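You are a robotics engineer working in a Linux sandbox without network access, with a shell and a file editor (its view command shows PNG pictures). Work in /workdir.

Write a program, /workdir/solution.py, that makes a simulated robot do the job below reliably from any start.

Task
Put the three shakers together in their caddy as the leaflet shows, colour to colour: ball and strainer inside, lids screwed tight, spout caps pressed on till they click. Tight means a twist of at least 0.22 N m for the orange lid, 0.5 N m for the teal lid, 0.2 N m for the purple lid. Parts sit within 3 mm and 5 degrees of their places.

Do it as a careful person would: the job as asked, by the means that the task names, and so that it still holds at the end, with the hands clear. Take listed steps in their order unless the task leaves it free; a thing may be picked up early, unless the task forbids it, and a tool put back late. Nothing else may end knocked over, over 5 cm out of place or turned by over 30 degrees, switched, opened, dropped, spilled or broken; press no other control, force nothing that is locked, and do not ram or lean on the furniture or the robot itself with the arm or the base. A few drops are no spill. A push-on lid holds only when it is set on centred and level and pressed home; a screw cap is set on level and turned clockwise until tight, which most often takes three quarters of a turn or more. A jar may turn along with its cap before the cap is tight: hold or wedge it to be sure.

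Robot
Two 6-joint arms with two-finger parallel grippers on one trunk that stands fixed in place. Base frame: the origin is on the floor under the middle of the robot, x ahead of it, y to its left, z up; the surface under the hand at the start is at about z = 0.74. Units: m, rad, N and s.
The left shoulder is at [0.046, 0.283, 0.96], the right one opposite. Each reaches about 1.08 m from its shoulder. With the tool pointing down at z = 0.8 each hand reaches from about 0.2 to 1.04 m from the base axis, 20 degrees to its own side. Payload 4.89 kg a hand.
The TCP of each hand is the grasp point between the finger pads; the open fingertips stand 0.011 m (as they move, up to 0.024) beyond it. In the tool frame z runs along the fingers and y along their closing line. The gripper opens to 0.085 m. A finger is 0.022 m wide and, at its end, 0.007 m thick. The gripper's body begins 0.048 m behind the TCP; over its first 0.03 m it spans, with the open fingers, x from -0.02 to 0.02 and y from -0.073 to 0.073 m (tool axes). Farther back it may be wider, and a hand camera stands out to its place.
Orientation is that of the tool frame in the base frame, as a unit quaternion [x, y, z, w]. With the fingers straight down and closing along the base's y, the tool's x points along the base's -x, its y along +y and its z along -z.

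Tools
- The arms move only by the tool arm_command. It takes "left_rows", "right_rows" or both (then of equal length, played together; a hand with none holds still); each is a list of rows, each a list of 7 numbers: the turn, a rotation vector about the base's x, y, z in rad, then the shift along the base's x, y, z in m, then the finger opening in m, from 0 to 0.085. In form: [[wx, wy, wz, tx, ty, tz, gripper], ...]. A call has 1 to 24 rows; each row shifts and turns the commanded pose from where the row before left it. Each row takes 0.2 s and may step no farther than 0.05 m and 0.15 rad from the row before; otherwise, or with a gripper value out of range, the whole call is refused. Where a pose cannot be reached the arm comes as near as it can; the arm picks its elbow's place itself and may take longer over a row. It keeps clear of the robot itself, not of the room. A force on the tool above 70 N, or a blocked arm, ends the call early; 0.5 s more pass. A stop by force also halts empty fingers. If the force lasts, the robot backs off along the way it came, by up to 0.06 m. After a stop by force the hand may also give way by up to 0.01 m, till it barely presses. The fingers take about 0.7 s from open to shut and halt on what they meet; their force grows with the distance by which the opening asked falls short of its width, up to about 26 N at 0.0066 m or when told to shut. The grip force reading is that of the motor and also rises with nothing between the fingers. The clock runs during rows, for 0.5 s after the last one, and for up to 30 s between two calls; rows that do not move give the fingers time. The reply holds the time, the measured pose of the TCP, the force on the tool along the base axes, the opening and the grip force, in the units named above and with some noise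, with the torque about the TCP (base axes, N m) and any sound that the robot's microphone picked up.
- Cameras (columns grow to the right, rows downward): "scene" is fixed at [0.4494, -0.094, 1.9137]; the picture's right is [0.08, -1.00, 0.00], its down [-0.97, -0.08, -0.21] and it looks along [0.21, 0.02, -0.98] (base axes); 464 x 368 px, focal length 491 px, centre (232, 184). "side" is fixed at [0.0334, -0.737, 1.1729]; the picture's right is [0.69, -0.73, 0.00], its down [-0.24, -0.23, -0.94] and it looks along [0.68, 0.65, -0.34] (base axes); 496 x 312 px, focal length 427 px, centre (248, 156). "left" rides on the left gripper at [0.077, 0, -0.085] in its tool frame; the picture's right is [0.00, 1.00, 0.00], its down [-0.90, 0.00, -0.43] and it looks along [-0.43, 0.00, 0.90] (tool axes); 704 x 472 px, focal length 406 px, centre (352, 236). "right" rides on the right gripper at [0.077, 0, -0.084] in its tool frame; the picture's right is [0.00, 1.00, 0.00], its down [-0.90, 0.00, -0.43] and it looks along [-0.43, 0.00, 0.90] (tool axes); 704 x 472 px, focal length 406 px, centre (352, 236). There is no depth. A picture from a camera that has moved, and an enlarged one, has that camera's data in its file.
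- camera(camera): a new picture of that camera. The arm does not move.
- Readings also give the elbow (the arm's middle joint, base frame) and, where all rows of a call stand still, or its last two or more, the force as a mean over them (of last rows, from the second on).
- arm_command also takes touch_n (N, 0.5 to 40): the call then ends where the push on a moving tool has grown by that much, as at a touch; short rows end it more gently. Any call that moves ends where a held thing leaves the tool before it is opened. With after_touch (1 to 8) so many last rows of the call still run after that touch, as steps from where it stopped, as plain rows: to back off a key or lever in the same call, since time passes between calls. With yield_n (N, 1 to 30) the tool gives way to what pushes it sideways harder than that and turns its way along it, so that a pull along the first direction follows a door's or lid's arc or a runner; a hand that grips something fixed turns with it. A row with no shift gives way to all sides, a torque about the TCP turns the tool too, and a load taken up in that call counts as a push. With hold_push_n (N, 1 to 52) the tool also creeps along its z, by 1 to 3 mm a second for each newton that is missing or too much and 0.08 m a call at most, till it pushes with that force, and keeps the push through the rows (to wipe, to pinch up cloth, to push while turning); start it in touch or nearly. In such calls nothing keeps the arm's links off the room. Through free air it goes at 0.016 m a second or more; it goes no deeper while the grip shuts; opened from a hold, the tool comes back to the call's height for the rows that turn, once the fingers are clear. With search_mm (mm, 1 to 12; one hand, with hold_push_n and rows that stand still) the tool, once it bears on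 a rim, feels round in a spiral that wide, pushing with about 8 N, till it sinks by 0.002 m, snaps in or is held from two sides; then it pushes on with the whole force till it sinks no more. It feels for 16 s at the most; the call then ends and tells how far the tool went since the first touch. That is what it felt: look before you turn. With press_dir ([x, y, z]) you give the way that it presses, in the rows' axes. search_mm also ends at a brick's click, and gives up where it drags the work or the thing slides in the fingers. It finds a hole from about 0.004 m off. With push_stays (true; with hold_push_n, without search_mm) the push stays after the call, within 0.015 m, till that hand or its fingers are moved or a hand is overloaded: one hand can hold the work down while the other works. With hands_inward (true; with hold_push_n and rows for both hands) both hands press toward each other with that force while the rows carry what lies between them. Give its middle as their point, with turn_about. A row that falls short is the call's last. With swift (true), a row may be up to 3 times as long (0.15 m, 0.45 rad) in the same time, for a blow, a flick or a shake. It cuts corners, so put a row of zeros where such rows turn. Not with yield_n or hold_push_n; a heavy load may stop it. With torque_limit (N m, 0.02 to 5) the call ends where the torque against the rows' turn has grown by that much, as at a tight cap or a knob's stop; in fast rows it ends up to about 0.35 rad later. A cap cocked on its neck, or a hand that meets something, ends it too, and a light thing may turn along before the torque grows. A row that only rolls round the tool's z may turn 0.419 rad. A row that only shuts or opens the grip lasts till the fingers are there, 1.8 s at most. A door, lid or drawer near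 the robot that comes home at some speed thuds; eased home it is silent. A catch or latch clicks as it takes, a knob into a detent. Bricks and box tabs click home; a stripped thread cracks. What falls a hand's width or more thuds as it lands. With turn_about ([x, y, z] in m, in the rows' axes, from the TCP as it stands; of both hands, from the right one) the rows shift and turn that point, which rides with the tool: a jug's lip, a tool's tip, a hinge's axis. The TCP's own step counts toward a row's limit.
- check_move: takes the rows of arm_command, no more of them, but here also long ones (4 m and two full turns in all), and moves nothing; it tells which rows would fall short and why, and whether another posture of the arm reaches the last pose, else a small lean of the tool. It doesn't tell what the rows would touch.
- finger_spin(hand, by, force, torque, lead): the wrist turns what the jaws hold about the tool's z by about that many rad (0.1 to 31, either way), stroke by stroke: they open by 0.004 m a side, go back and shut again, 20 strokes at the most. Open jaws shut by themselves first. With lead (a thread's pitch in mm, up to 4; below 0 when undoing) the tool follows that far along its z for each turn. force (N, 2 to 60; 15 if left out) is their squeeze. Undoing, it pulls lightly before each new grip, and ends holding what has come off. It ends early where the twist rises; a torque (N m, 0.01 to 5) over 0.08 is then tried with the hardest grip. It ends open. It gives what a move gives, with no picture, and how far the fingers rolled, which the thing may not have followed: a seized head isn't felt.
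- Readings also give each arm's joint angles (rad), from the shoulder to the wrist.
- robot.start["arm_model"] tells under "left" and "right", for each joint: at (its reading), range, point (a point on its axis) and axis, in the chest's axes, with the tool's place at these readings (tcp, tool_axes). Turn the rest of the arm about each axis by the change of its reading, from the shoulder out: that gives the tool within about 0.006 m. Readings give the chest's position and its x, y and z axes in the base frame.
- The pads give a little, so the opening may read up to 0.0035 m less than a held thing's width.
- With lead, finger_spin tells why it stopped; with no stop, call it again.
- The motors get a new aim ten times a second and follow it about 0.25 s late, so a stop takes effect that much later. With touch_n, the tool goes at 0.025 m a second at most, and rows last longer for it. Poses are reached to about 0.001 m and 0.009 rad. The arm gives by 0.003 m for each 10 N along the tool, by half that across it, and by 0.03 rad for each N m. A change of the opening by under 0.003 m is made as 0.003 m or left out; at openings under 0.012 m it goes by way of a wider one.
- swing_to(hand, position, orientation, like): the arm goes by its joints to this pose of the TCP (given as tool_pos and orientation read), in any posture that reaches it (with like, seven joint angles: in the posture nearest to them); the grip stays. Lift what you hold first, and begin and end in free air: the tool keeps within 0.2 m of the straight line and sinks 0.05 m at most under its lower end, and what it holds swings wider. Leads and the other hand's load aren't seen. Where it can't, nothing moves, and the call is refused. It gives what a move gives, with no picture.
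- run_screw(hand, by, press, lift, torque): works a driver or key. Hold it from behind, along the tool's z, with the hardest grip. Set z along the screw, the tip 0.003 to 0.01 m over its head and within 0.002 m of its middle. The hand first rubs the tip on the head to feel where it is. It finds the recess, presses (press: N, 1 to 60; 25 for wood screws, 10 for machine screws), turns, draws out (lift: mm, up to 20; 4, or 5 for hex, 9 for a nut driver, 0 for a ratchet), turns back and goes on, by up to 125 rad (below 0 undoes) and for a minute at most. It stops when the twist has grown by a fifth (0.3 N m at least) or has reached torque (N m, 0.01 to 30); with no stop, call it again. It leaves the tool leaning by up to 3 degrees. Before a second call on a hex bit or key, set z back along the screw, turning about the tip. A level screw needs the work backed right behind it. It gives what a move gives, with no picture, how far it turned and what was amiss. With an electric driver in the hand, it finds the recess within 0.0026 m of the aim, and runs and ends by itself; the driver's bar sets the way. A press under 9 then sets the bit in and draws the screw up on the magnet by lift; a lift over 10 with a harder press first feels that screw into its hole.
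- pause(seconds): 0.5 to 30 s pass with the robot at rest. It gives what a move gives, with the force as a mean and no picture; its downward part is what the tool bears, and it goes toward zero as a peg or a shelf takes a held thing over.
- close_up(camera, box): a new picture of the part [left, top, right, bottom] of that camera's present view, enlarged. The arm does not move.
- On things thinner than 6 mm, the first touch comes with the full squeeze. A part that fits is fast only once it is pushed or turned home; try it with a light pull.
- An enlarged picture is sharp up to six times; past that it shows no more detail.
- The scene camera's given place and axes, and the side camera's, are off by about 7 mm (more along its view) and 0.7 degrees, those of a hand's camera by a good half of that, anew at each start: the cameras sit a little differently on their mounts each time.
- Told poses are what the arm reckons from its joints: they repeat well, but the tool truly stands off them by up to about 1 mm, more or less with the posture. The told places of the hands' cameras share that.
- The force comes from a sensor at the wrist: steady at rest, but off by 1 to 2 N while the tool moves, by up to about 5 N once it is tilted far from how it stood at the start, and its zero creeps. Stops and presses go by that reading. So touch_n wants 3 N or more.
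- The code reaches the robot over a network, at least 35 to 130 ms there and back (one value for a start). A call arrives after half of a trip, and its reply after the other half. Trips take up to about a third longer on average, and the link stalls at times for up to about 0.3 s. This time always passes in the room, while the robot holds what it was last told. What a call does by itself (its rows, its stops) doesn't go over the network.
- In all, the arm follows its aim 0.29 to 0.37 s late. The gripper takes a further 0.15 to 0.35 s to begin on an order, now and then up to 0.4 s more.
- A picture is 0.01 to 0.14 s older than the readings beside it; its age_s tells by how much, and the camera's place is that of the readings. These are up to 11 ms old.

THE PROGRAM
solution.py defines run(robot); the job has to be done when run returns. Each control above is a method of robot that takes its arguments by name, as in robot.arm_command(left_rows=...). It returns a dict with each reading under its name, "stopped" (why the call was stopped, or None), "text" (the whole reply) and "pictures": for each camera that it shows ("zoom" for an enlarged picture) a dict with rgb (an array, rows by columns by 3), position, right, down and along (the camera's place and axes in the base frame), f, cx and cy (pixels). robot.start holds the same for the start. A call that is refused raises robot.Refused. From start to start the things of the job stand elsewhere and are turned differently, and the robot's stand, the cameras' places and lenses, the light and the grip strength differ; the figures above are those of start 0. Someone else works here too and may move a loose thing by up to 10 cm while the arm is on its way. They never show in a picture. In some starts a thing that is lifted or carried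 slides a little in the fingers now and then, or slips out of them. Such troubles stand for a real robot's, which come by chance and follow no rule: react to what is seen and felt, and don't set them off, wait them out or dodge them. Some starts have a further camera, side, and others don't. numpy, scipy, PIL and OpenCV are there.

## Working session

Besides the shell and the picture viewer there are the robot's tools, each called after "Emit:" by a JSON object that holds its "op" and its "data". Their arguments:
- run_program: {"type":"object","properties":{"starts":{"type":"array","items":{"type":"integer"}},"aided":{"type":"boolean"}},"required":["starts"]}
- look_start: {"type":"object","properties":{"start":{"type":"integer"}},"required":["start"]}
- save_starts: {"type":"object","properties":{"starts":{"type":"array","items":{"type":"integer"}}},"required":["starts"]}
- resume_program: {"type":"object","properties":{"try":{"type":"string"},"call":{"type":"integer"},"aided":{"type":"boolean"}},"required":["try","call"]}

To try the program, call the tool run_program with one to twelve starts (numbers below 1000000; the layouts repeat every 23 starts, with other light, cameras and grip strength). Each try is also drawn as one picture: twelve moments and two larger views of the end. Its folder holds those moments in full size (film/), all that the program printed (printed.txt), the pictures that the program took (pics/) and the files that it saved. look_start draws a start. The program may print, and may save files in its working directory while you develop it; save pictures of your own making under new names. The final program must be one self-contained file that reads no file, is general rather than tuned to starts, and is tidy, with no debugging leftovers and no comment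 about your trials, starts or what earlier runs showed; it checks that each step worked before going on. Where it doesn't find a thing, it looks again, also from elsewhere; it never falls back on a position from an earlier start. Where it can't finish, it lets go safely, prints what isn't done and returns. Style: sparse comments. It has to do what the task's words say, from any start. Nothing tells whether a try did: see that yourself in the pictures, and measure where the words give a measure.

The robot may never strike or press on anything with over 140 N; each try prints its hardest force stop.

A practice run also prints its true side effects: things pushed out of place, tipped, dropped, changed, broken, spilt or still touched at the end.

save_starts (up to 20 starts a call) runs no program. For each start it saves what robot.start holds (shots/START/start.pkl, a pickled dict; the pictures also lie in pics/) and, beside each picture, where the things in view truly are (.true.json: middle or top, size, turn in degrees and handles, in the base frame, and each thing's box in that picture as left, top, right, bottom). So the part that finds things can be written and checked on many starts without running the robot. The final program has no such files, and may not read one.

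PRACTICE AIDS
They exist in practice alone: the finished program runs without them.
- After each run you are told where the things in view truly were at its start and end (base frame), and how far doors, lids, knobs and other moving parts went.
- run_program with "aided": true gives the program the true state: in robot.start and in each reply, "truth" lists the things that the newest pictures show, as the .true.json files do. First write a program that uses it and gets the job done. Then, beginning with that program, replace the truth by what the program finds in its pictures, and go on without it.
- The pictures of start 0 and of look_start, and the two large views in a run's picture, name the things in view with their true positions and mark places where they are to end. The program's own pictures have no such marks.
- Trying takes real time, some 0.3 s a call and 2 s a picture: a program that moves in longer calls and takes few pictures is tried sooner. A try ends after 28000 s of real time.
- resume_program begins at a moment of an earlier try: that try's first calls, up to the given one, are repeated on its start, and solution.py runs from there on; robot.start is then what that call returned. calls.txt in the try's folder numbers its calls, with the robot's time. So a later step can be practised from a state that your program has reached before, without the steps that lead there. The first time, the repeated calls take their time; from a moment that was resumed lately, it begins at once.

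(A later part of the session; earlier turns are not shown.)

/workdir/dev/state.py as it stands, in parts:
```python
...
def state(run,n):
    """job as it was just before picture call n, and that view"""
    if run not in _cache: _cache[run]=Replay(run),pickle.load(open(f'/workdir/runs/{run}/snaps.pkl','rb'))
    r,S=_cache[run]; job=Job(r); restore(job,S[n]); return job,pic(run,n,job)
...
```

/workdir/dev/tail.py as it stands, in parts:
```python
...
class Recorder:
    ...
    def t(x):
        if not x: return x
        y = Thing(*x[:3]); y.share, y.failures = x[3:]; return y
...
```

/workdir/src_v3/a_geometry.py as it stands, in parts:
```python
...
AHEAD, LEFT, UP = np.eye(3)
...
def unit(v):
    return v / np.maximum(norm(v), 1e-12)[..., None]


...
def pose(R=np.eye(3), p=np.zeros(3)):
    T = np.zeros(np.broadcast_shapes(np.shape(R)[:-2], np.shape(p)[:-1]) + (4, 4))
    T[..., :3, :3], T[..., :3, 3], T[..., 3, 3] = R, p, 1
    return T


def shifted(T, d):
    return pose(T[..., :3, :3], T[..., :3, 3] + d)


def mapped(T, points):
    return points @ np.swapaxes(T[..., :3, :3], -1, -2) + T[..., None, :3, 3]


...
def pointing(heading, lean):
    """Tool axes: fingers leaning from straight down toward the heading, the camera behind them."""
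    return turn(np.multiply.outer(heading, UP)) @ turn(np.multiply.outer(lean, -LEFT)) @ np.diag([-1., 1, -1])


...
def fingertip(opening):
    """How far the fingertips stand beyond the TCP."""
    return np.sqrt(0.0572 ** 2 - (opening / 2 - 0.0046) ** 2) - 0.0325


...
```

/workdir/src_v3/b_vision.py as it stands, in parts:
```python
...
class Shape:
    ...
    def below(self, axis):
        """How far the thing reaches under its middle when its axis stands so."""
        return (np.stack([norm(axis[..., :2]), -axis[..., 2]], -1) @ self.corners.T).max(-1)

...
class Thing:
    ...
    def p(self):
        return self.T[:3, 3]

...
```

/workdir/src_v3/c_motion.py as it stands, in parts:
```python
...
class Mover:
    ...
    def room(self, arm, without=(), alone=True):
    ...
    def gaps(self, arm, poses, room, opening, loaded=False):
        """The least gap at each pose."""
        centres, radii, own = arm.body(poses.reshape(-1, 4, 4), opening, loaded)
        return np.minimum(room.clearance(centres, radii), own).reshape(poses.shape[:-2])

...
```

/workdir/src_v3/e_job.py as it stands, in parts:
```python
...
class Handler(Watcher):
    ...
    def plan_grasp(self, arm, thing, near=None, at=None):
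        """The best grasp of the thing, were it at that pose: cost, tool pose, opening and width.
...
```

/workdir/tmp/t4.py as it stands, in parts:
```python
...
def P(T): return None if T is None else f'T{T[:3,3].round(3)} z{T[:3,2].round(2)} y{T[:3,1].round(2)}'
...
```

```bash
cd /workdir && cat src/b_vision.py
```

```text
# ---------------------------------------------------------------- the things

class Shape:
    """A solid of revolution about its middle. Profile rows: radius and height in mm,
    whether the next face bears the thing's colour, and how well this corner shows."""
    PITCH = 0.0025

    def __init__(self, profile):
        r, h, tone, crease = np.array(profile, float).T
        r, h = r / 1000, (h - h.max() / 2) / 1000
        self.radius, self.half, self.corners = r.max(), h.max(), np.column_stack([r, h])
        self.r, self.h, self.dr = r[:-1], h[:-1], np.diff(r)
        self.dh = np.where(np.diff(h) == 0, 1e-5, np.diff(h))
        self.tone, self.crease = np.r_[tone[:-1], 0], crease
        self.ring, phase = self.spread(2 * np.pi * r)
        self.out = np.column_stack([np.cos(2 * np.pi * phase), np.sin(2 * np.pi * phase), 0 * phase])
        self.cloud = self.out * r[self.ring, None] + np.outer(h[self.ring], UP)
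        self.face, self.run = self.spread(abs(self.dh))

    def spread(self, lengths):
        counts = (lengths / self.PITCH).astype(int)
        return np.repeat(np.arange(len(counts)), counts), np.concatenate([(np.arange(n) + 0.5) / n for n in counts])

    def below(self, axis):
        """How far the thing reaches under its middle when its axis stands so."""
        return (np.stack([norm(axis[..., :2]), -axis[..., 2]], -1) @ self.corners.T).max(-1)

    def hit(self, eye, rays):
        """For each ray the face that it meets first (-1 for none) and the distance."""
        slope, start = rays[:, 2:] * self.dr, self.r * self.dh + (eye[2] - self.h) * self.dr
        a = dot(rays[:, :2], rays[:, :2])[:, None] * self.dh ** 2 - slope ** 2
        b = (rays[:, :2] @ eye[:2])[:, None] * self.dh ** 2 - slope * start
        c = eye[:2] @ eye[:2] * self.dh ** 2 - start ** 2
        with np.errstate(all='ignore'):
            t = (np.multiply.outer([1, -1], np.sqrt(b * b - a * c)) - b) / a
            run = (eye[2] + t * rays[:, 2:] - self.h) / self.dh
        t = np.where((run >= 0) & (run <= 1) & (t > 0), t, 9).min(0)
        return np.where(t.min(1) < 9, t.argmin(1), -1), t.min(1)

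    def contour(self, eye):
        """Points where an edge may show from the eye, their tangents, and for creases the corner's number."""
        r, h = self.corners[self.ring].T
        before, after = (self.dh[i] * (self.out @ eye - r) > self.dr[i] * (eye[2] - h) for i in (self.ring - 1, self.ring))
        keep = (before != after) | before & (self.crease[self.ring] > 0)
        points, tangents = [self.cloud[keep]], [np.cross(UP, self.out[keep])]
        corner = [np.where(before & after, self.ring, 0)[keep]]
        cosine = ((self.r + self.dr * (eye[2] - self.h) / self.dh) / norm(eye[:2]))[self.face]
        keep = (abs(cosine) < 1) & (self.dh[self.face] > 0)
        i, run = self.face[keep], self.run[keep]
        for side in (1, -1):
            phase = np.arctan2(eye[1], eye[0]) + side * np.arccos(cosine[keep])
            out = np.column_stack([np.cos(phase), np.sin(phase), 0 * phase])
            tangents.append(out * self.dr[i, None] + np.outer(self.dh[i], UP))
            points.append(out * self.r[i, None] + np.outer(self.h[i], UP) + tangents[-1] * run[:, None])
            corner.append(0 * i)
        return np.vstack(points), unit(np.vstack(tangents)), np.concatenate(corner)


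SHAPES = {
    'well': Shape([(0, 0, 0, 0), (31.45, 0, 0, 0), (31.45, 0.7, 1, 0), (31.4, 29.3, 1, 0.3), (30.6, 30, 1, 0), (27.8, 30, 1, 0),
                   (26.4, 27.7, 1, 0), (26.55, 1.7, 0, 0.5), (0, 1.7, 0, 0)]),
    'cup': Shape([(0, 0, 0, 0), (23.9, 0, 0, 0.3), (26.3, 58.1, 1, 1), (26.9, 83.9, 0, 1), (26.9, 110, 0, 0.5), (25.2, 110, 0, 0.5),
                  (22.5, 3, 0, 0), (0, 3, 0, 0)]),
    'ball': Shape([(14.85 * np.sin(a), 14.85 * (1 - np.cos(a)), 1, 0) for a in np.linspace(0, np.pi, 13)]),
    'strainer': Shape([(0, 0, 0, 0), (21.8, 0, 0, 0.5), (22, 8.6, 0, 0), (26.45, 8.6, 0, 0.3), (26.6, 9.8, 1, 1), (20.3, 10, 0, 1),
                       (20.3, 2, 0, 0), (6.4, 2, 0, 0), (6.35, 21.4, 1, 0.5), (5.7, 22, 1, 0), (0, 22, 0, 0)]),
    'lid': Shape([(0, 28, 1, 0), (27.8, 28, 1, 0), (27.8, 0, 1, 0.5), (30.4, 0, 1, 0.3), (30.55, 28.7, 1, 0.4), (28.2, 31.3, 1, 0),
                  (9, 31.3, 1, 0), (8.9, 43.5, 1, 0), (8, 45, 1, 0), (6.8, 45, 1, 0.8), (6.8, 29, 1, 0), (0, 29, 0, 0)]),
    'cap': Shape([(0, 14, 1, 0), (9.9, 14, 1, 0), (9.9, 0, 1, 0.8), (12.45, 0, 1, 0.3), (12.65, 17, 1, 0.5), (11.4, 18, 1, 0), (0, 18, 0, 0)])}
COLOURS = ('orange', 'teal', 'purple')
KINDS = {**dict.fromkeys(COLOURS, ('cup', 'lid', 'cap')), 'yellow': ('ball',), 'white': ('strainer',)}
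WELL_SPACING, WELL_HEIGHT = 0.095, MAT + 0.021
CARD = pose(turn(0.525 * LEFT), (TABLE + 0.005) * UP)


class Thing:
    """A part, or a well of the caddy, with its pose and how well that fits the pictures."""

    def __init__(self, kind, colour, T):
        self.kind, self.colour, self.T, self.shape = kind, colour, T, SHAPES[kind]
        self.score = self.share = self.lead = self.failures = 0
        self.seen_from = self.p + UP

    def __str__(self):
        return f'{self.colour} {self.kind}'

    @property
    def p(self):
        return self.T[:3, 3]

    @property
    def axis(self):
        return self.T[:3, 2]

    @property
    def tilt(self):
        return angle(self.axis, UP)

    @property
    def overturned(self):
        """Whether this is a strainer on its head, whose white faces then lie in shadow."""
        return self.kind == 'strainer' and self.tilt > 1.2

    def at(self, T):
        return Thing(self.kind, self.colour, T)

    def like(self, other):
        return (self.kind, self.colour) == (other.kind, other.colour)

    def solids(self):
        r, h = self.shape.radius, self.shape.half
        pieces = {'lid': [(r, -h, 0.0085), (0.009, 0.0085, h)], 'strainer': [(r, -h, -0.001), (0.007, -0.001, h)]}
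        return [(self.T @ pose(p=UP * (a + b) / 2), (r, r, (b - a) / 2), r) for r, a, b in pieces.get(self.kind, [(r, -h, h)])]

    def balls(self):
        """Rows of x, y, z, radius that about fill the thing."""
        r, h = self.shape.radius, self.shape.half
        if self.kind in ('lid', 'strainer'):
            small = h * 0.7
            points = [*(turn(a * UP) @ [r - 0.8 * small, 0, small - h] for a in np.arange(8) * np.pi / 4), UP * (h - small)]
        else:
            small, points = r * 1.15, np.outer(np.linspace(-1, 1, 4), UP * max(h - 0.7 * r, 0))
        return np.column_stack([mapped(self.T, np.array(points)), np.full(len(points), small)])

    def hit(self, eye, rays):
        R = self.T[:3, :3]
        return self.shape.hit((eye - self.p) @ R, rays @ R)

    def explains(self, other):
        """Whether what was taken for the other may have been a glimpse of this cup."""
        alike = self.kind == 'cup' and other.colour in (self.colour, 'white')
        return alike and self.hit(other.seen_from, unit(other.p - other.seen_from)[None])[0][0] >= 0

    def hides(self, eye, points):
        rays, lengths = unit(points - eye), norm(points - eye)
        hidden = norm(np.cross(rays, self.p - eye)) < np.hypot(self.shape.radius, self.shape.half)
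        if hidden.any():
            hidden[hidden] = self.hit(eye, rays[hidden])[1] < lengths[hidden] - 0.0015
        return hidden


class Card:
    """The leaflet, as something that hides what lies behind it."""
    colour = None

    def __init__(self, leaflet):
        self.p, self.inverse = leaflet[:3, 3], np.linalg.inv(leaflet @ CARD)

    def hides(self, eye, points):
        a, b = mapped(self.inverse, eye[None]), mapped(self.inverse, points)
        _, across, up = (a + (b - a) * a[:, :1] / (a - b)[:, :1]).T
        return (a[:, 0] * b[:, 0] < 0) & (abs(across) < LEAFLET_SIZE[0] + 0.002) & (up < 2 * LEAFLET_SIZE[1])


# ---------------------------------------------------------------- seeing

def white_balance(rgb):
    """Channel gains that give the coolest large surface, the grey mat, its proper colour."""
    light = np.log(rgb[::4, ::4].reshape(-1, 3) + 1)
    light = light[(light.mean(1) > np.median(light.mean(1)) - 0.7) & (light.max(1) < 5.5)]
    warmth = light[:, 0] - light[:, 2]
    low, high = np.percentile(warmth, [5, 30])
    cast = np.median((light - light[:, 1:2])[(warmth >= low) & (warmth <= high)], 0) + [0.03, 0, 0.01]
    return np.exp(cast.max() - cast).astype(np.float32)


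class View:
    """One picture of a hand camera."""

    def __init__(self, picture, arm):
        self.arm, self.f = arm, picture['f']
        self.centre = np.array([picture['cx'], picture['cy']]) - 0.5
        axes = Rotation.from_matrix(np.column_stack([picture[key] for key in ('right', 'down', 'along')]))
        self.told = pose(axes.as_matrix(), picture['position'])
        self.place()
        rgb = cv2.GaussianBlur(np.asarray(picture['rgb'], np.float32), (0, 0), 0.7)
        if arm.gains is None:
            arm.gains = white_balance(rgb)
        self.image = np.minimum(rgb * arm.gains, 255)
        self.light = np.log(self.image + 12)
        self.size = np.array(self.image.shape[1::-1])
        self.tones, self.masks = {}, {}
        self.fingers = np.zeros(self.image.shape[:2], np.uint8)
        y, z = arm.width / 2, fingertip(arm.width)
        links = [[(0.012, y - 0.001, z + 0.001), (0.012, y + 0.009, z + 0.001), (0.012, y - 0.001, z - 0.04), (0.012, y + 0.02, z - 0.04)],
                 [(0.012, y + 0.001, z - 0.036), (0.012, y + 0.03, z - 0.036), (0.018, 0.073, -0.07), (0.018, 0.004, -0.065)]]
        for link, side in itertools.product(links, (1, -1)):
            corners = np.vstack([np.multiply(link, (a, side, 1)) for a in (1, -1)])
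            cv2.fillConvexPoly(self.fingers, self.hull(mapped(arm.at, corners)), 1)

    def place(self):
        self.T = self.told @ pose(turn(self.arm.mount[3:]), self.arm.mount[:3])
        self.eye, self.R = self.T[:3, 3], self.T[:3, :3]

    def pixels(self, points):
        local = (points - self.eye) @ self.R
        return self.centre + self.f * local[..., :2] / np.maximum(local[..., 2:], 0.01)

    def hull(self, points):
        return cv2.convexHull(self.pixels(points).round().astype(np.int32))

    def rays(self, pixels):
        flat = (pixels - self.centre) / self.f
        return unit(np.concatenate([flat, np.ones_like(flat[..., :1])], -1)) @ self.R.T

    def ground(self, pixels, height):
        rays = self.rays(pixels)
        return self.eye + rays * (height - self.eye[2]) / np.minimum(rays[..., 2:], -1e-3)

    def read(self, image, pixels):
        x, y = np.moveaxis(pixels.round().clip(0, self.size - 1).astype(int), -1, 0)
        return image[y, x]

    def shows(self, pixels):
        return ((pixels > 2) & (pixels < self.size - 3)).all(-1) & (self.read(self.fingers, pixels) == 0)

    def tone(self, colour):
        """How much each pixel has the colour, from 0 to 1; white counts by brightness alone."""
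        if colour not in self.tones:
            red, green, blue = np.moveaxis(self.light, 2, 0)
            a, b = red - green, green - blue
            limits = {'orange': lambda: ((a - 0.26) / 0.2, (b - 0.05) / 0.1), 'teal': lambda: ((-a - 0.2) / 0.3, (b + 0.25) / 0.1),
                      'purple': lambda: ((a - b - 0.2) / 0.35, (-b - 0.05) / 0.15, (a + 0.05) / 0.1),
                      'yellow': lambda: ((b - 0.42) / 0.3, (0.4 - a) / 0.08, (a + 0.1) / 0.1)}
            self.tones[colour] = blue / 0.2 if colour == 'white' else np.min(limits[colour](), 0).clip(0, 1)
        return self.tones[colour]

    def mask(self, colour):
        if colour not in self.masks:
            self.masks[colour] = self.whites() if colour == 'white' else self.tone(colour) > 0.5
        return self.masks[colour]

    def whites(self):
        """Narrow stretches that are neutral and lighter than their surroundings."""
        small = cv2.resize((self.light * 40).astype(np.uint8), None, fx=0.25, fy=0.25, interpolation=cv2.INTER_AREA)
        around = cv2.resize(cv2.medianBlur(small, 41).astype(np.float32), self.size.tolist()) / 40
        warmth, wood = (x[..., 0] - x[..., 2] for x in (self.light, around))
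        blue = self.light[..., 2]
        lighter = (blue - around[..., 2] > 0.16) & (cv2.morphologyEx(blue, cv2.MORPH_TOPHAT, np.ones((27, 27))) > 0.12)
        return lighter & (np.ptp(self.light, axis=2) < 0.33) & ((wood < 0.22) | (warmth < wood - 0.15))

    def patches(self, colour, known=()):
        """Pixels of each patch of the colour that shows whole and belongs to no known thing, largest first."""
        mask = self.mask(colour).astype(np.uint8)
        for thing in known:
            if thing.colour == colour or colour == 'white' and thing.kind == 'cup':
                hull = self.hull(mapped(thing.T, thing.shape.cloud * 1.06))
                cv2.polylines(cv2.fillConvexPoly(mask, hull, 0), [hull], True, 0, 4)
        mask = cv2.morphologyEx(mask & (self.fingers == 0), cv2.MORPH_CLOSE, np.ones((3, 3)))
        found = []
        for outline in cv2.findContours(mask, cv2.RETR_EXTERNAL, cv2.CHAIN_APPROX_NONE)[0]:
            border = outline[:, 0]
            if len(border) > 25:
                size = np.ptp(border, axis=0).max() * norm(self.ground(border.mean(0), MAT) - self.eye) / self.f
                if 0.018 < size < 0.18 and np.mean([self.shows(border + d) for d in ((2, 2), (-2, 2))]) > 0.9:
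                    filled = cv2.drawContours(0 * mask, [cv2.convexHull(outline) if colour == 'white' else outline], 0, 1, -1)
                    found.append(cv2.findNonZero(filled)[:, 0])
        return sorted(found, key=len, reverse=True)

    def cover(self, thing, others):
        """How much of the thing's coloured surface shows its colour; NaN where the picture cannot tell."""
        span = np.ptp(self.pixels(mapped(thing.T, thing.shape.cloud)), axis=0)
        grid = self.pixels(thing.p) + span * np.mgrid[-0.6:0.6:30j, -0.6:0.6:30j].reshape(2, -1).T
        rays = self.rays(grid)
        face, length = thing.hit(self.eye, rays)
        toned = (thing.shape.tone[face] > 0) & (face != 0)
        keep = toned & self.shows(grid)
        for other in set(others) - {thing}:
            keep[keep] = ~other.hides(self.eye, (self.eye + rays * length[:, None])[keep])
        if keep.sum() < max(40, 0.5 * toned.sum()) or norm(thing.p - self.eye) > 0.5 or thing.overturned:
            return np.nan
        return self.read(self.mask(thing.colour), grid[keep]).mean()

    def snap(self, pixels, normals, reach, colour, sides):
        """The offset of the best edge along each normal and its quality.
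        Sides tell where the colour lies, 0 for unknown; in glare it is not judged."""
        step = 0.5 if reach < 5 else 1.
        pad = int(round(2 / step))
        offsets = np.arange(-int(reach / step) - pad, int(reach / step) + pad + 1) * step
        strips = (pixels[:, None] + offsets[:, None] * normals[:, None]).astype(np.float32)
        along = (normals[:, None, ::-1] * [1.2, -1.2]).astype(np.float32)
        first, middle, last = (cv2.remap(self.image, strips + k * along, None, cv2.INTER_LINEAR, None, cv2.BORDER_REPLICATE) for k in (-1, 0, 1))
        colours = (first + middle + last) / 3
        change = ndimage.gaussian_filter1d(norm(np.gradient(colours, step, axis=1)), 0.35 / step, axis=1)
        strength = (change - 0.4 * norm(last - first)).clip(0) / (colours.mean(2) + 30)
        tone = cv2.remap(self.tone(colour), strips, None, cv2.INTER_LINEAR, None, cv2.BORDER_REPLICATE)
        glare = (colours.max(2) > 250) & (colours.min(2) < 215) & (colour != 'white')
        telling = (sides[:, None] > 0) & ~glare[:, :-2 * pad] | (sides[:, None] < 0) & ~glare[:, 2 * pad:]
        gate = np.where(telling, (1.6 * sides[:, None] * (tone[:, :-2 * pad] - tone[:, 2 * pad:])).clip(0, 1), 1)
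        a, b, c = (change[:, pad + k:len(offsets) - pad + k] for k in (-1, 0, 1))
        quality = (strength ** 2 / (strength ** 2 + 0.025 ** 2))[:, pad:-pad] * gate * ((b >= a) & (b > c))
        best = np.arange(len(pixels)), np.argmax(quality * strength[:, pad:-pad] ** 0.3 * np.exp(-(offsets[pad:-pad] / reach) ** 2), 1)
        fine = ((a - c) / np.minimum(2 * (a - 2 * b + c), -1e-6))[best].clip(-0.5, 0.5)
        return offsets[pad:-pad][best[1]] + step * fine, quality[best]

    def edges(self, thing, reach, others=()):
        """Rows of: edge point, how the edge moves in the picture as the point moves, its offset, weight and quality."""
        shape, R = thing.shape, thing.T[:3, :3]
        points, tangents, corner = shape.contour((self.eye - thing.p) @ R)
        points = points @ R.T + thing.p
        keep = self.shows(self.pixels(points))
        for other in {thing, *others}:
            keep[keep] = ~other.hides(self.eye, points[keep])
        points, tangents, corner, pixels = points[keep], tangents[keep] @ R.T, corner[keep], self.pixels(points[keep])
        normals = unit(self.pixels(points + 1e-4 * tangents) - pixels)[:, ::-1] * [1, -1]
        rays = self.rays(np.vstack([pixels - 1.5 * normals, pixels + 1.5 * normals]))
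        inner, outer = faces = thing.hit(self.eye, rays)[0].reshape(2, -1)
        tones = 1. * (faces >= 0) if thing.overturned else shape.tone[faces]
        weights = np.where(corner > 0, shape.crease[corner], np.where(faces.min(0) < 0, 0.5, 0.2))
        for other in {other for other in others if other.colour == thing.colour and norm(other.p - thing.p) < 0.15} - {thing}:
            alike = (faces < 0) & (other.shape.tone[other.hit(self.eye, rays)[0]] > 0).reshape(2, -1)
            tones[alike], weights[alike.any(0)] = 1, 0.1
        sides = tones[0] - tones[1]
        weights[sides != 0] = 1
        weights = weights * norm(np.cross(tangents, unit(points - self.eye)))
        keep = (inner != outer) & ((corner == 0) | (sides != 0) | (np.maximum(inner, outer) == corner) & (abs(inner - outer) == 1))
        if reach > 5:
            keep &= sides != 0
        if not keep.any():
            return np.zeros((0, 9))
        points, pixels, normals = points[keep], pixels[keep], normals[keep]
        slopes = np.column_stack([self.f * normals, -dot(normals, pixels - self.centre)]) @ self.R.T / ((points - self.eye) @ self.R[:, 2:])
        held = self.arm.held and self.arm.held.like(thing)
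        shaded = norm(thing.p - self.eye) < 0.16 and (thing.colour == 'white' or held and reach < 10)
        offsets, quality = self.snap(pixels, normals, reach, thing.colour, sides[keep] * (not shaded))
        return np.column_stack([points, slopes, offsets, weights[keep], quality])

    def shows_knob(self, strainer):
        """Whether the inner edges of a strainer show; its outer ones look like the rim of a bare cup."""
        rows = self.edges(strainer, 2)
        rows = rows[norm(np.cross(rows[:, :3] - strainer.p, strainer.axis)) < 0.021]
        return rows[:, 7] @ (rows[:, 8] * np.exp(-0.5 * (rows[:, 6] / 0.8) ** 2)) > 0.23 * (rows[:, 7].sum() + 3)


def solve(J, rows, reach, stiffness, strain):
    """The robust least-squares step for edge rows, held by springs that are already strained."""
    offsets, trust = rows[:, 6], rows[:, 7] * rows[:, 8]
    weights = trust
    for scale in (reach, reach / 2, reach / 3, reach / 4):
        step = np.linalg.solve((J.T * weights) @ J + stiffness, J.T @ (weights * offsets) - stiffness @ strain)
        weights = trust / (1 + ((offsets - J @ step) / scale) ** 2)
    return step


def fit(views, things, spread, others=(), reaches=(9, 4, 2.5, 2), axes=np.eye(3)):
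    """Moves the things together onto their edges. The spread (m and rad, along the axes) is how far they may be off."""
    start, moved = np.mean([thing.p for thing in things], 0), np.zeros(6)
    A = np.kron(np.eye(2), axes)
    stiffness = A @ np.diag(np.asarray(spread, float) ** -2) @ A.T
    for reach in reaches:
        rows = np.vstack([view.edges(thing, reach, [*others, *things]) for view in views for thing in things])
        pivot = start + moved[:3]
        J = np.column_stack([rows[:, 3:6], np.cross(rows[:, :3] - pivot, rows[:, 3:6])])
        step = solve(J, rows, reach, stiffness, moved)
        moved += step
        for thing in things:
            thing.T = pose(turn(step[3:]), pivot + step[:3]) @ shifted(thing.T, -pivot)
    support = rows[:, 8] * np.exp(-0.5 * ((rows[:, 6] - J @ step) / 0.8) ** 2)
    for thing in things:
        thing.score, thing.share = rows[:, 7] @ (support - 0.45), rows[:, 7] @ support / (rows[:, 7].sum() + 3)
    return things[0].share


def calibrate(arm, views, wells):
    """Finds how the hand's camera truly sits, from pictures of the wells taken from several sides."""
    spread = np.r_[0.02, 0.02, 0.001, 1e-4, 1e-4, 0.05, [0.004] * 3, [0.01] * 3, [0.0004] * 3 * len(views)]
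    state = np.r_[np.zeros(6), arm.mount, np.zeros(3 * len(views))]
    told = [view.told for view in views]
    for reach in (36, 20, 10, 5, 2.5, 2, 2):
        pivot, blocks, columns = wells[1].p.copy(), [], []
        for k, view in enumerate(views):
            rows = np.vstack([view.edges(well, reach, wells) for well in wells])
            points, slopes = rows[:, :3], rows[:, 3:6]
            blocks.append(rows)
            columns.append(np.column_stack([slopes, np.cross(points - pivot, slopes), -slopes @ view.R, -np.cross(points - view.eye, slopes) @ view.R,
                                            np.kron(np.eye(len(views))[k], -slopes)]))
        J, rows = np.vstack(columns), np.vstack(blocks)
        step = solve(J, rows, reach, np.diag((3 / spread) ** 2), state)
        state += step
        arm.mount = state[6:12].copy()
        for well in wells:
            well.T = pose(turn(step[3:6]), pivot + step[:3]) @ shifted(well.T, -pivot)
        for view, T, slip in zip(views, told, state[12:].reshape(-1, 3)):
            view.told = shifted(T, slip)
            view.place()
    return min(rows[:, 7] @ (rows[:, 8] * (abs(rows[:, 6]) < 1)) / (rows[:, 7].sum() + 3) for rows in blocks)


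def directions(tilt, count):
    return [turn(a * UP) @ [np.sin(np.radians(tilt)), 0, np.cos(np.radians(tilt))] for a in np.arange(count) * 2 * np.pi / count]


STANCES = {'ball': [UP], 'cup': [UP, *directions(14, 4), *directions(90, 16), -UP],
           'strainer': [UP, *directions(18, 6), *directions(149, 8)],
           'lid': [UP, *directions(12, 4), *directions(90, 10), *directions(148, 8)],
           'cap': [UP, *directions(25, 6), *directions(90, 10), -UP]}
LOOSE = (0.03, 0.03, 0.004, 0.3, 0.3, 0.3)
SEATED = (0.001, 0.001, 0.004, 0.3, 0.3, 0.3)


def guesses(view, pixels, colour):
    """Resting parts whose coloured outline would cover this patch of pixels, best first, with the overlap."""
    low, high = pixels.min(0), pixels.max(0)
    middle, size = (low + high) / 2, (high - low).max() * 0.85 + 4
    grid = (middle + size * np.mgrid[-1:1:26j, -1:1:26j].reshape(2, -1).T).round()
    grid = grid[view.shows(grid)]
    patch = np.isin(grid @ [1, 4096], pixels @ [1, 4096])
    rays, found = view.rays(grid), []
    for kind in KINDS[colour] if patch.any() else ():
        shape = SHAPES[kind]
        for axis in STANCES[kind]:
            band = 0.016 * axis * (kind == 'cup')
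            height = (TABLE + MAT) / 2 + shape.below(axis) + band[2]
            thing, aim = Thing(kind, colour, frame(np.zeros(3), axis)), grid[patch].mean(0)
            for _ in range(2):
                thing.T[:3, 3] = view.ground(aim, height) - band
                face = thing.hit(view.eye, rays)[0]
                covered = face >= 0 if kind == 'strainer' else shape.tone[face] > 0
                if covered.any():
                    aim = aim + grid[patch].mean(0) - grid[covered].mean(0)
            found.append(((covered & patch).sum() / (covered | patch).sum(), thing))
    return sorted(found, key=lambda pair: -pair[0])


def identify(views, candidates, others, spread=LOOSE):
    """Fits each candidate and gives the best, with its lead over any that would need another grasp."""
    for thing in candidates:
        fit(views[-1:], [thing], spread, others)
        if len(views) > 1:
            fit(views, [thing], spread, others, (14, 7, 4, 2.5, 2))
        if thing.kind == 'ball':
            thing.T = pose(p=thing.p)
        thing.score -= 3 * (thing.tilt > 0.8)
    best = max(candidates, key=lambda thing: thing.score)
    best.lead = best.score - max([0] + [thing.score for thing in candidates if thing.kind != best.kind or angle(thing.axis, best.axis) > 0.5])
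    return best


def find_caddy(view, group):
    """Moves the group (the three wells first, then what stands in them) to where the picture shows it."""
    spots = [(i, pixels.mean(0)) for i, colour in enumerate(COLOURS) for pixels in view.patches(colour)]
    row, best = group[0].p - group[2].p, None
    for ((i, first), (j, second)), height in itertools.product(itertools.combinations(spots, 2), (0.775, 0.825, 0.875)):
        a, b = view.ground(first, height), view.ground(second, height)
        if i < j and abs(norm(a - b) / (j - i) - WELL_SPACING) < 0.012:
            R = turn(UP * (np.arctan2(*(a - b)[1::-1]) - np.arctan2(*row[1::-1])))
            move = pose(R, ((a + b) - R @ (group[i].p + group[j].p)) / 2 * [1, 1, 0])
            trial = [thing.at(move @ thing.T) for thing in group]
            if fit([view], trial, (0.02, 0.02, 0.003, 1e-4, 1e-4, 0.1), reaches=(20, 9, 4, 2.5, 2)) > (best[0].share if best else 0.5):
                best = trial
    for thing, found in zip(group, best or ()):
        thing.T = shifted(found.T, UP * (thing.p[2] - found.p[2]))
    return best is not None


def find_outline(views, T, sides, shade, reach):
    """Shifts and turns T on the table until the pictures show a step of this shade across its sides (from, to, outward)."""
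    points = np.vstack([np.linspace(a, b, 30) for a, b, _ in sides])
    outward = np.repeat([0.002 * out for _, _, out in sides], 30, axis=0)
    for x, y, yaw in ((reach, 0, 0.15), (0, reach, 0), (0.006, 0, 0.015), (0, 0.006, 0)):
        grid = np.meshgrid(*(np.linspace(-a, a, 1 + 2 * int(a / b)) for a, b in ((x, 0.002), (y, 0.001), (yaw, min(yaw / 5, 0.01) + 1e-9))))
        x, y, yaw = (a.reshape(-1, 1) for a in grid)
        trials, contrast = T @ pose(turn(yaw * UP), x * AHEAD + y * LEFT), 0
        for view in views:
            inner, outer = (view.pixels(mapped(trials, points + k * outward)) for k in (-1, 1))
            step = (view.read(view.light, outer) - view.read(view.light, inner)) @ shade
            contrast += (step.clip(-0.1, 0.3) * view.shows(inner) * view.shows(outer)).sum(1)
        T = trials[np.argmax(contrast)]
    return T


def find_mat(views, guess):
    x, y = MAT_SIZE
    sides = [((-x, -y, TABLE), (-x, y, TABLE), -AHEAD), ((x, -y, MAT), (x, y, MAT), AHEAD)]
    return find_outline(views, guess, sides + [((-x, k * y, MAT), (x, k * y, MAT), k * LEFT) for k in (1, -1)], [1, 0, -1], 0.12)


def find_leaflet(views, guess):
    foot, up = CARD[:3, 3], CARD[:3, 2]
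    ends = [foot + k * LEAFLET_SIZE[0] * LEFT for k in (1, -1)]
    sides = [(foot, end, -up) for end in ends] + [(end, end + 0.25 * up, unit(end - foot)) for end in ends]
    return find_outline(views, guess, sides, [0, 0, -1], 0.06)
```

```bash
cd /workdir && cat dev/pics.py | head -20; python dev/pics.py 024_start1033 2 1 68-76; grep -n "nudge\|!!!\|pick " runs/0*_start{21,274,251}/trace.txt | grep -i "teal cup" | cut -c1-200 | head -30
```

```text
import sys, glob, cv2, json, os, numpy as np
sys.path.insert(0,'/workdir'); from dump import sheet
def files(run):
    F=sorted((f for f in glob.glob(f'/workdir/runs/{run}/pics/*.png') if not os.path.basename(f).startswith('000')), key=lambda f:int(os.path.basename(f).split('_')[0]))
    C=[int(l.split()[0]) for l in open(f'/workdir/runs/{run}/calls.txt') if 'camera' in l]
    return dict(zip(C[::-1],F[::-1]))
if __name__=='__main__':
    run=sys.argv[1]; cols=int(sys.argv[2]); sc=float(sys.argv[3]); ims=[]; crop=None; F=files(run)
    for a in sys.argv[4:]:
        if a.startswith('crop='): crop=list(map(int,a[5:].split(','))); continue
        for n in ([k for k in sorted(F) if int(a.split('-')[0])<=k<=int(a.split('-')[1])] if '-' in a else [int(a)]):
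            im=cv2.imread(F[n])[:,:,::-1]
            if crop: im=im[crop[1]:crop[3],crop[0]:crop[2]]
            im=cv2.resize(im,None,fx=sc,fy=sc,interpolation=cv2.INTER_AREA if sc<1 else cv2.INTER_CUBIC)
            cv2.putText(im,str(n),(3,14),0,.5,(255,0,0),1,cv2.LINE_AA); ims.append(im)
    sheet(ims,'/workdir/tmp/a.png',cols)
runs/015_start21/trace.txt:126:  70  135.4   pick left <teal cup [0.8853 0.1172 0.7653] tilt 89.9 sh 0.75 err [-1.7 -0.8  0.3] ttilt 89>
runs/015_start21/trace.txt:133:  72  139.8       !!! the teal cup is not where it was
runs/015_start21/trace.txt:138:  74  143.5   pick left <teal cup [0.8864 0.1178 0.7646] tilt 89.4 sh 0.78 err [-0.6 -0.2 -0.4] ttilt 89>
runs/015_start21/trace.txt:146:  76  148.8       !!! the teal cup is not where it was
runs/015_start21/trace.txt:151:  78  152.7   pick left <teal cup [0.8864 0.1173 0.7645] tilt 89.5 sh 0.74 err [-0.6 -0.7 -0.5] ttilt 89>
runs/015_start21/trace.txt:159:  80  158.4       !!! the teal cup is not where it was
runs/015_start21/trace.txt:164:  82  162.3   pick left <teal cup [0.8864 0.1175 0.765 ] tilt 89.4 sh 0.75 err [-0.6 -0.5 -0. ] ttilt 89>
runs/015_start21/trace.txt:172:  84  167.8       !!! the teal cup is not where it was
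runs/015_start21/trace.txt:177:  86  171.8   pick left <teal cup [0.8864 0.1175 0.7647] tilt 89.5 sh 0.74 err [-0.6 -0.5 -0.3] ttilt 89>
runs/015_start21/trace.txt:185:  88  177.3       !!! the teal cup is not where it was
runs/015_start21/trace.txt:190:  90  180.8   pick left <teal cup [0.8864 0.1174 0.7646] tilt 89.4 sh 0.77 err [-0.6 -0.6 -0.4] ttilt 89>
runs/015_start21/trace.txt:199:  92  186.6       !!! the teal cup is not where it was
runs/015_start21/trace.txt:204:  94  190.5   pick left <teal cup [0.8865 0.1176 0.7646] tilt 89.5 sh 0.73 err [-0.5 -0.4 -0.4] ttilt 89>
runs/015_start21/trace.txt:211:  96  195.7       !!! the teal cup is not where it was
runs/015_start21/trace.txt:216:  98  199.0   pick left <teal cup [0.8864 0.1177 0.7647] tilt 89.5 sh 0.74 err [-0.6 -0.3 -0.3] ttilt 89>
runs/015_start21/trace.txt:224: 100  204.4       !!! the teal cup is not where it was
runs/015_start21/trace.txt:229: 102  208.2   pick left <teal cup [0.8866 0.1174 0.7649] tilt 89.5 sh 0.73 err [-0.4 -0.6 -0.1] ttilt 89>
runs/015_start21/trace.txt:237: 104  213.3       !!! the teal cup is not where it was
runs/015_start21/trace.txt:242: 106  216.9   pick left <teal cup [0.8866 0.1174 0.7647] tilt 89.5 sh 0.74 err [-0.4 -0.6 -0.3] ttilt 89>
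runs/015_start21/trace.txt:250: 108  221.8       !!! the teal cup is not where it was
runs/015_start21/trace.txt:256: 110  225.2   pick left <teal cup [0.8865 0.1175 0.7648] tilt 89.4 sh 0.75 err [-0.5 -0.5 -0.2] ttilt 89>
runs/015_start21/trace.txt:264: 112  230.5       !!! the teal cup is not where it was
runs/015_start21/trace.txt:270: 114  234.2   pick left <teal cup [0.8863 0.1174 0.7648] tilt 89.5 sh 0.73 err [-0.7 -0.6 -0.2] ttilt 89>
runs/015_start21/trace.txt:278: 116  239.5       !!! the teal cup is not where it was
runs/015_start21/trace.txt:284: 118  243.3   pick left <teal cup [0.8865 0.1174 0.7647] tilt 89.4 sh 0.76 err [-0.5 -0.6 -0.3] ttilt 89>
runs/015_start21/trace.txt:292: 120  248.9       !!! the teal cup is not where it was
runs/015_start21/trace.txt:297: 122  252.7   pick left <teal cup [0.8866 0.1173 0.7649] tilt 89.4 sh 0.74 err [-0.4 -0.7 -0.1] ttilt 89>
runs/015_start21/trace.txt:305: 124  257.9       !!! the teal cup is not where it was
runs/015_start21/trace.txt:311: 126  261.7   pick left <teal cup [0.8865 0.1172 0.7645] tilt 89.5 sh 0.77 err [-0.5 -0.8 -0.5] ttilt 89>
runs/015_start21/trace.txt:319: 128  267.2       !!! the teal cup is not where it was
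```

View /workdir/tmp/a.png

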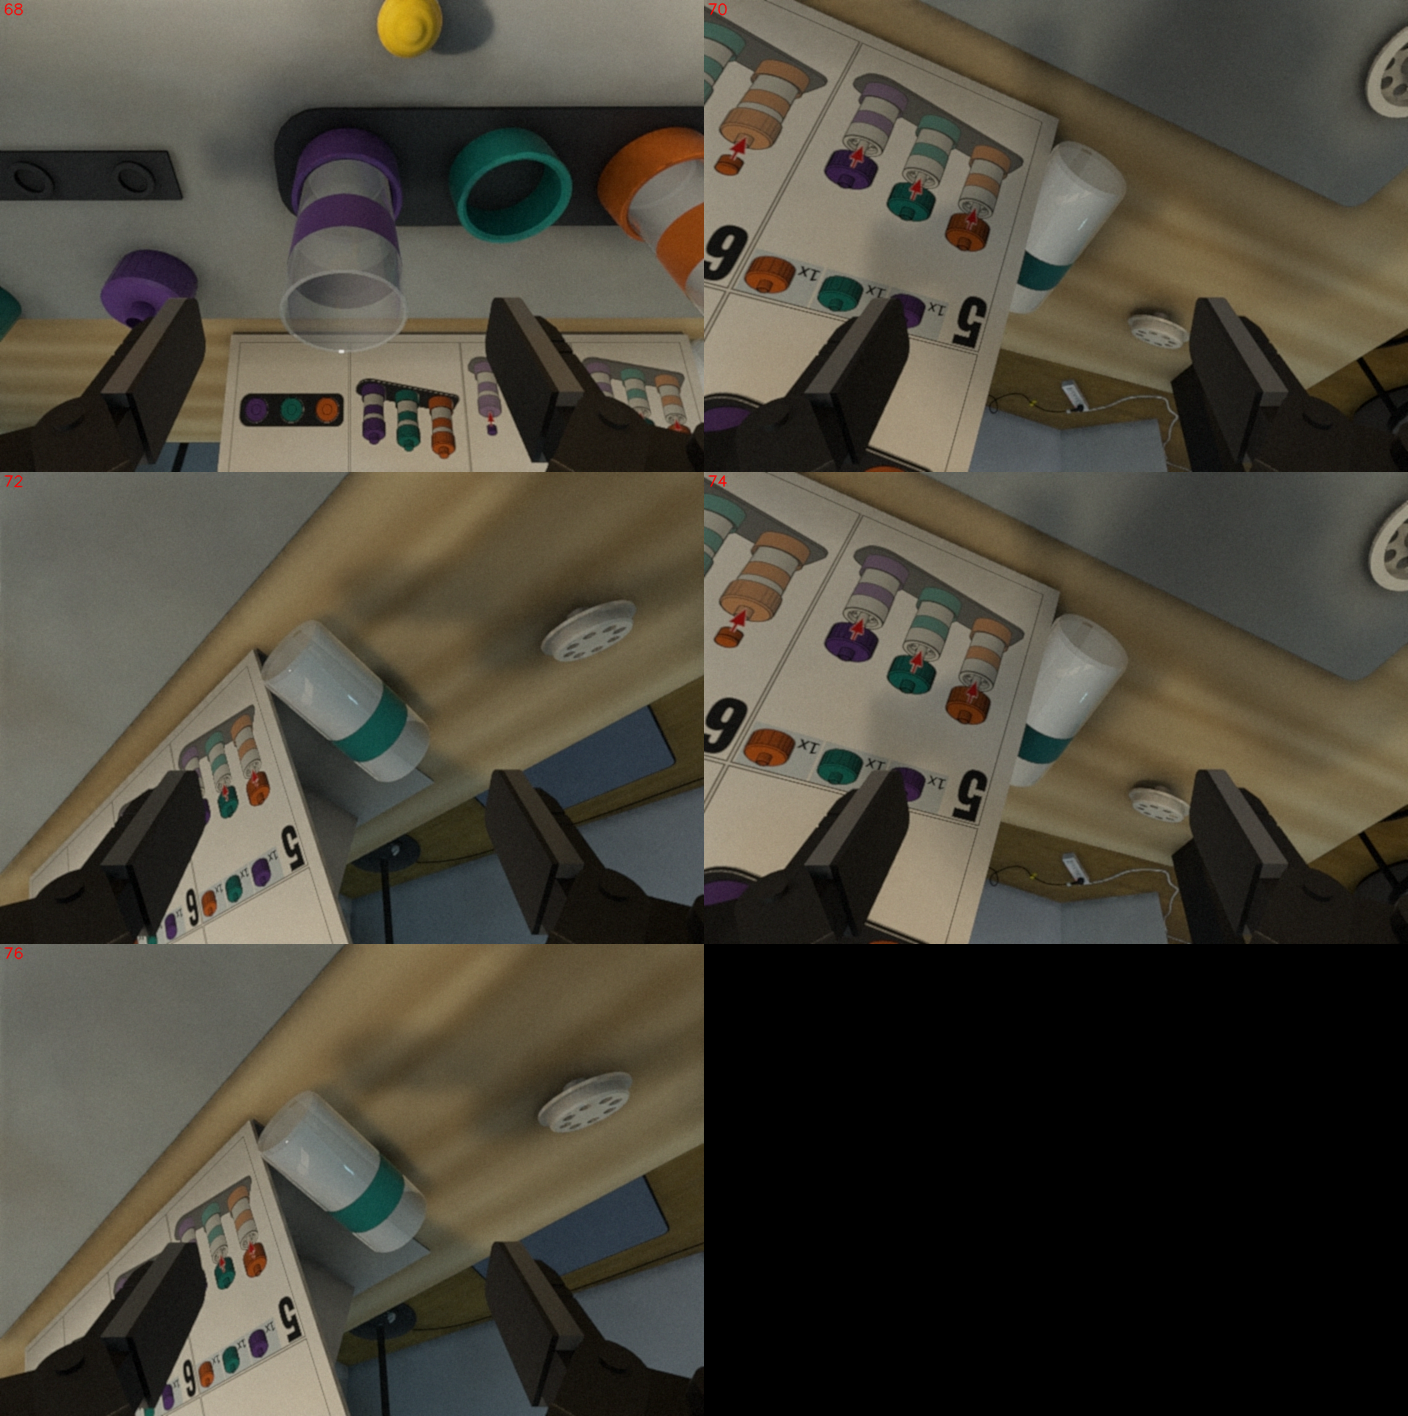

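```bash
cd /workdir && ls runs | grep -E "start(21|274|251|1033)$"; grep -n "nudge" -A6 runs/*_start274/trace.txt | cut -c1-200 | head -20; cat > tmp/t12.py <<'EOF'
import sys; sys.path.insert(0,'/workdir/tmp')
from t4 import *
run=sys.argv[1]; n=int(sys.argv[2])
job,v=state(run,n); job.__class__=Fake; arm=job.left
th=[t for t in job.loose if t.kind=='cup' and t.colour=='teal'][0]; print(th.p,th.axis, P(job.leaflet), job.leaflet[:2,0])
print('in leaflet frame', mapped(np.linalg.inv(job.leaflet), th.p[None]))
ways = [k * unit(np.cross(UP, th.axis)) for k in (1, -1)]
for way in ways:
    print(way,[job.plan_grasp(arm, th, at=shifted(th.T, by * way))[0] for by in (0,0.01,0.025, 0.05,0.07)])
    heading, lean = (x.ravel() for x in np.meshgrid(np.radians(np.arange(0, 360, 15)), np.radians([0, 15, -15, 30, -30, 45, -45])))
    R, reach = pointing(heading, lean), min(th.shape.radius, 1)
    top = th.p + UP * th.shape.below(-th.axis) - 0.4 * reach * way
    T = pose(R, top - fingertip(0) * R[:, :, 2] - 0.01 * np.sign(lean)[:, None] * R[:, :, 0])
    poses = np.array([shifted(T, d) for d in (0.03 * UP, -0.004 * UP, 0.04 * way)])
    g=job.gaps(arm, poses, job.room(arm, [th]), 0).min(0)
    for i in np.argsort(-g)[:5]: print('   ',np.degrees(heading[i]),np.degrees(lean[i]),g[i])
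EOF
python tmp/t12.py 024_start1033 72; R=$(ls runs | grep start274 | tail -1); N=$(grep nudge runs/$R/trace.txt | head -1 | awk '{print $1}'); python tmp/t12.py $R $N; grep -i -A3 "leaflet" runs/024_start1033/*.txt | head -5 | cut -c1-300; ls runs/024_start1033 shots | head -50
```

```text
012_start21
015_start21
016_start21
020_start21
021_start251
022_start274
024_start1033
67:  72  129.8     nudge left <teal cup [0.8861 0.1192 0.7656] tilt 89.5 sh 0.75>
68-  75  141.2          STOP stopped in row 14 (left hand): the force on the tool changed by as much as was asked; the commanded pose now l
69-  77  148.4     !!! there is no room to grasp the teal cup
70-  77  148.4 add cup [teal]
71-  77  148.4   pick left <teal cup [0.8876 0.1392 0.7656] tilt 89.5 sh 0.75>
72-  77  148.4     study left <teal cup [0.8876 0.1392 0.7656] tilt 89.5 sh 0.75>
73-  82  160.4       id 2 <teal cup [0.8879 0.1429 0.7663] tilt 89.1 sh 0.77> lead 59
[0.8856 0.1201 0.7657] [ 0.9972 -0.0753  0.0015] T[ 0.822 -0.113  0.   ] z[0. 0. 1.] y[0. 1. 0.] [1. 0.]
in leaflet frame [[0.0637 0.2331 0.7657]]
[ 0.0753  0.9972 -0.    ] [inf, np.float64(8.755295557999741), np.float64(7.767240282266583), np.float64(7.367593358408005), np.float64(7.334557291860023)]
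    119.99999999999999 -45.0 0.0006616851314902306
    300.0 45.0 0.0006616851314902306
    285.0 45.0 0.000365986255928874
    105.00000000000001 -45.0 0.000365986255928874
    75.0 -45.0 0.00023011816665530205
[-0.0753 -0.9972  0.    ] [inf, inf, inf, inf, inf]
    75.0 -45.0 -9.134877473115921e-06
    255.00000000000003 45.0 -9.134877473115921e-06
    270.0 45.0 -0.0024847444146871567
    90.0 -45.0 -0.0024847444146871567
    105.00000000000001 -45.0 -0.00582275353372097
[0.8857 0.1192 0.7656] [ 0.9974 -0.0714  0.008 ] T[ 0.822 -0.115  0.   ] z[0. 0. 1.] y[0. 1. 0.] [1. 0.]
in leaflet frame [[0.0641 0.2342 0.7656]]
[ 0.0714  0.9974 -0.    ] [inf, np.float64(8.704281874994683), np.float64(7.736475350136791), np.float64(7.3702238011001535), np.float64(7.337897186148555)]
    119.99999999999999 -45.0 0.0016963472589850426
    300.0 45.0 0.0016963472589850426
    285.0 45.0 0.001167898066341877
    105.00000000000001 -45.0 0.001167898066341877
    75.0 -45.0 0.0006251074373722076
[-0.0714 -0.9974  0.    ] [inf, inf, inf, inf, inf]
    75.0 -45.0 0.0009771082550287247
    255.00000000000003 45.0 0.0009771082550287247
    270.0 45.0 -0.0014553721994161606
    90.0 -45.0 -0.0014553721994161606
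    105.00000000000001 -45.0 -0.004914175719022751
runs/024_start1033/trace.txt:  28   47.9   mat T[ 0.6598 -0.12    0.    ] z[0. 0. 1.] y[0. 1. 0.] leaflet T[ 0.8218 -0.113   0.    ] z[0. 0. 1.] y[0. 1. 0.] mounts [ 0.0023  0.0022 -0.0024 -0.001   0.0009 -0.0021] [-0.0046  0.      0.0003  0.0034 -0.0005  0.0012]
runs/024_start1033/trace.txt-  28   47.9   <orange well [ 0.644  -0.0237  0.7688] tilt 0.0 sh 0.00>
runs/024_start1033/trace.txt-  28   47.9   <teal well [ 0.6442 -0.1187  0.7688] tilt 0.0 sh 0.00>
runs/024_start1033/trace.txt-  28   47.9   <purple well [ 0.6444 -0.2137  0.7688] tilt 0.0 sh 0.00>
runs/024_start1033:
calls.txt
film
film.png
log.pkl
pics
printed.txt
snaps.pkl
solution.py
trace.txt

shots:
0
1
10
100
101
102
103
104
105
106
107
108
109
11
110
111
112
113
114
115
116
117
118
119
12
120
121
122
123
124
125
126
127
128
129
13
130
131
```

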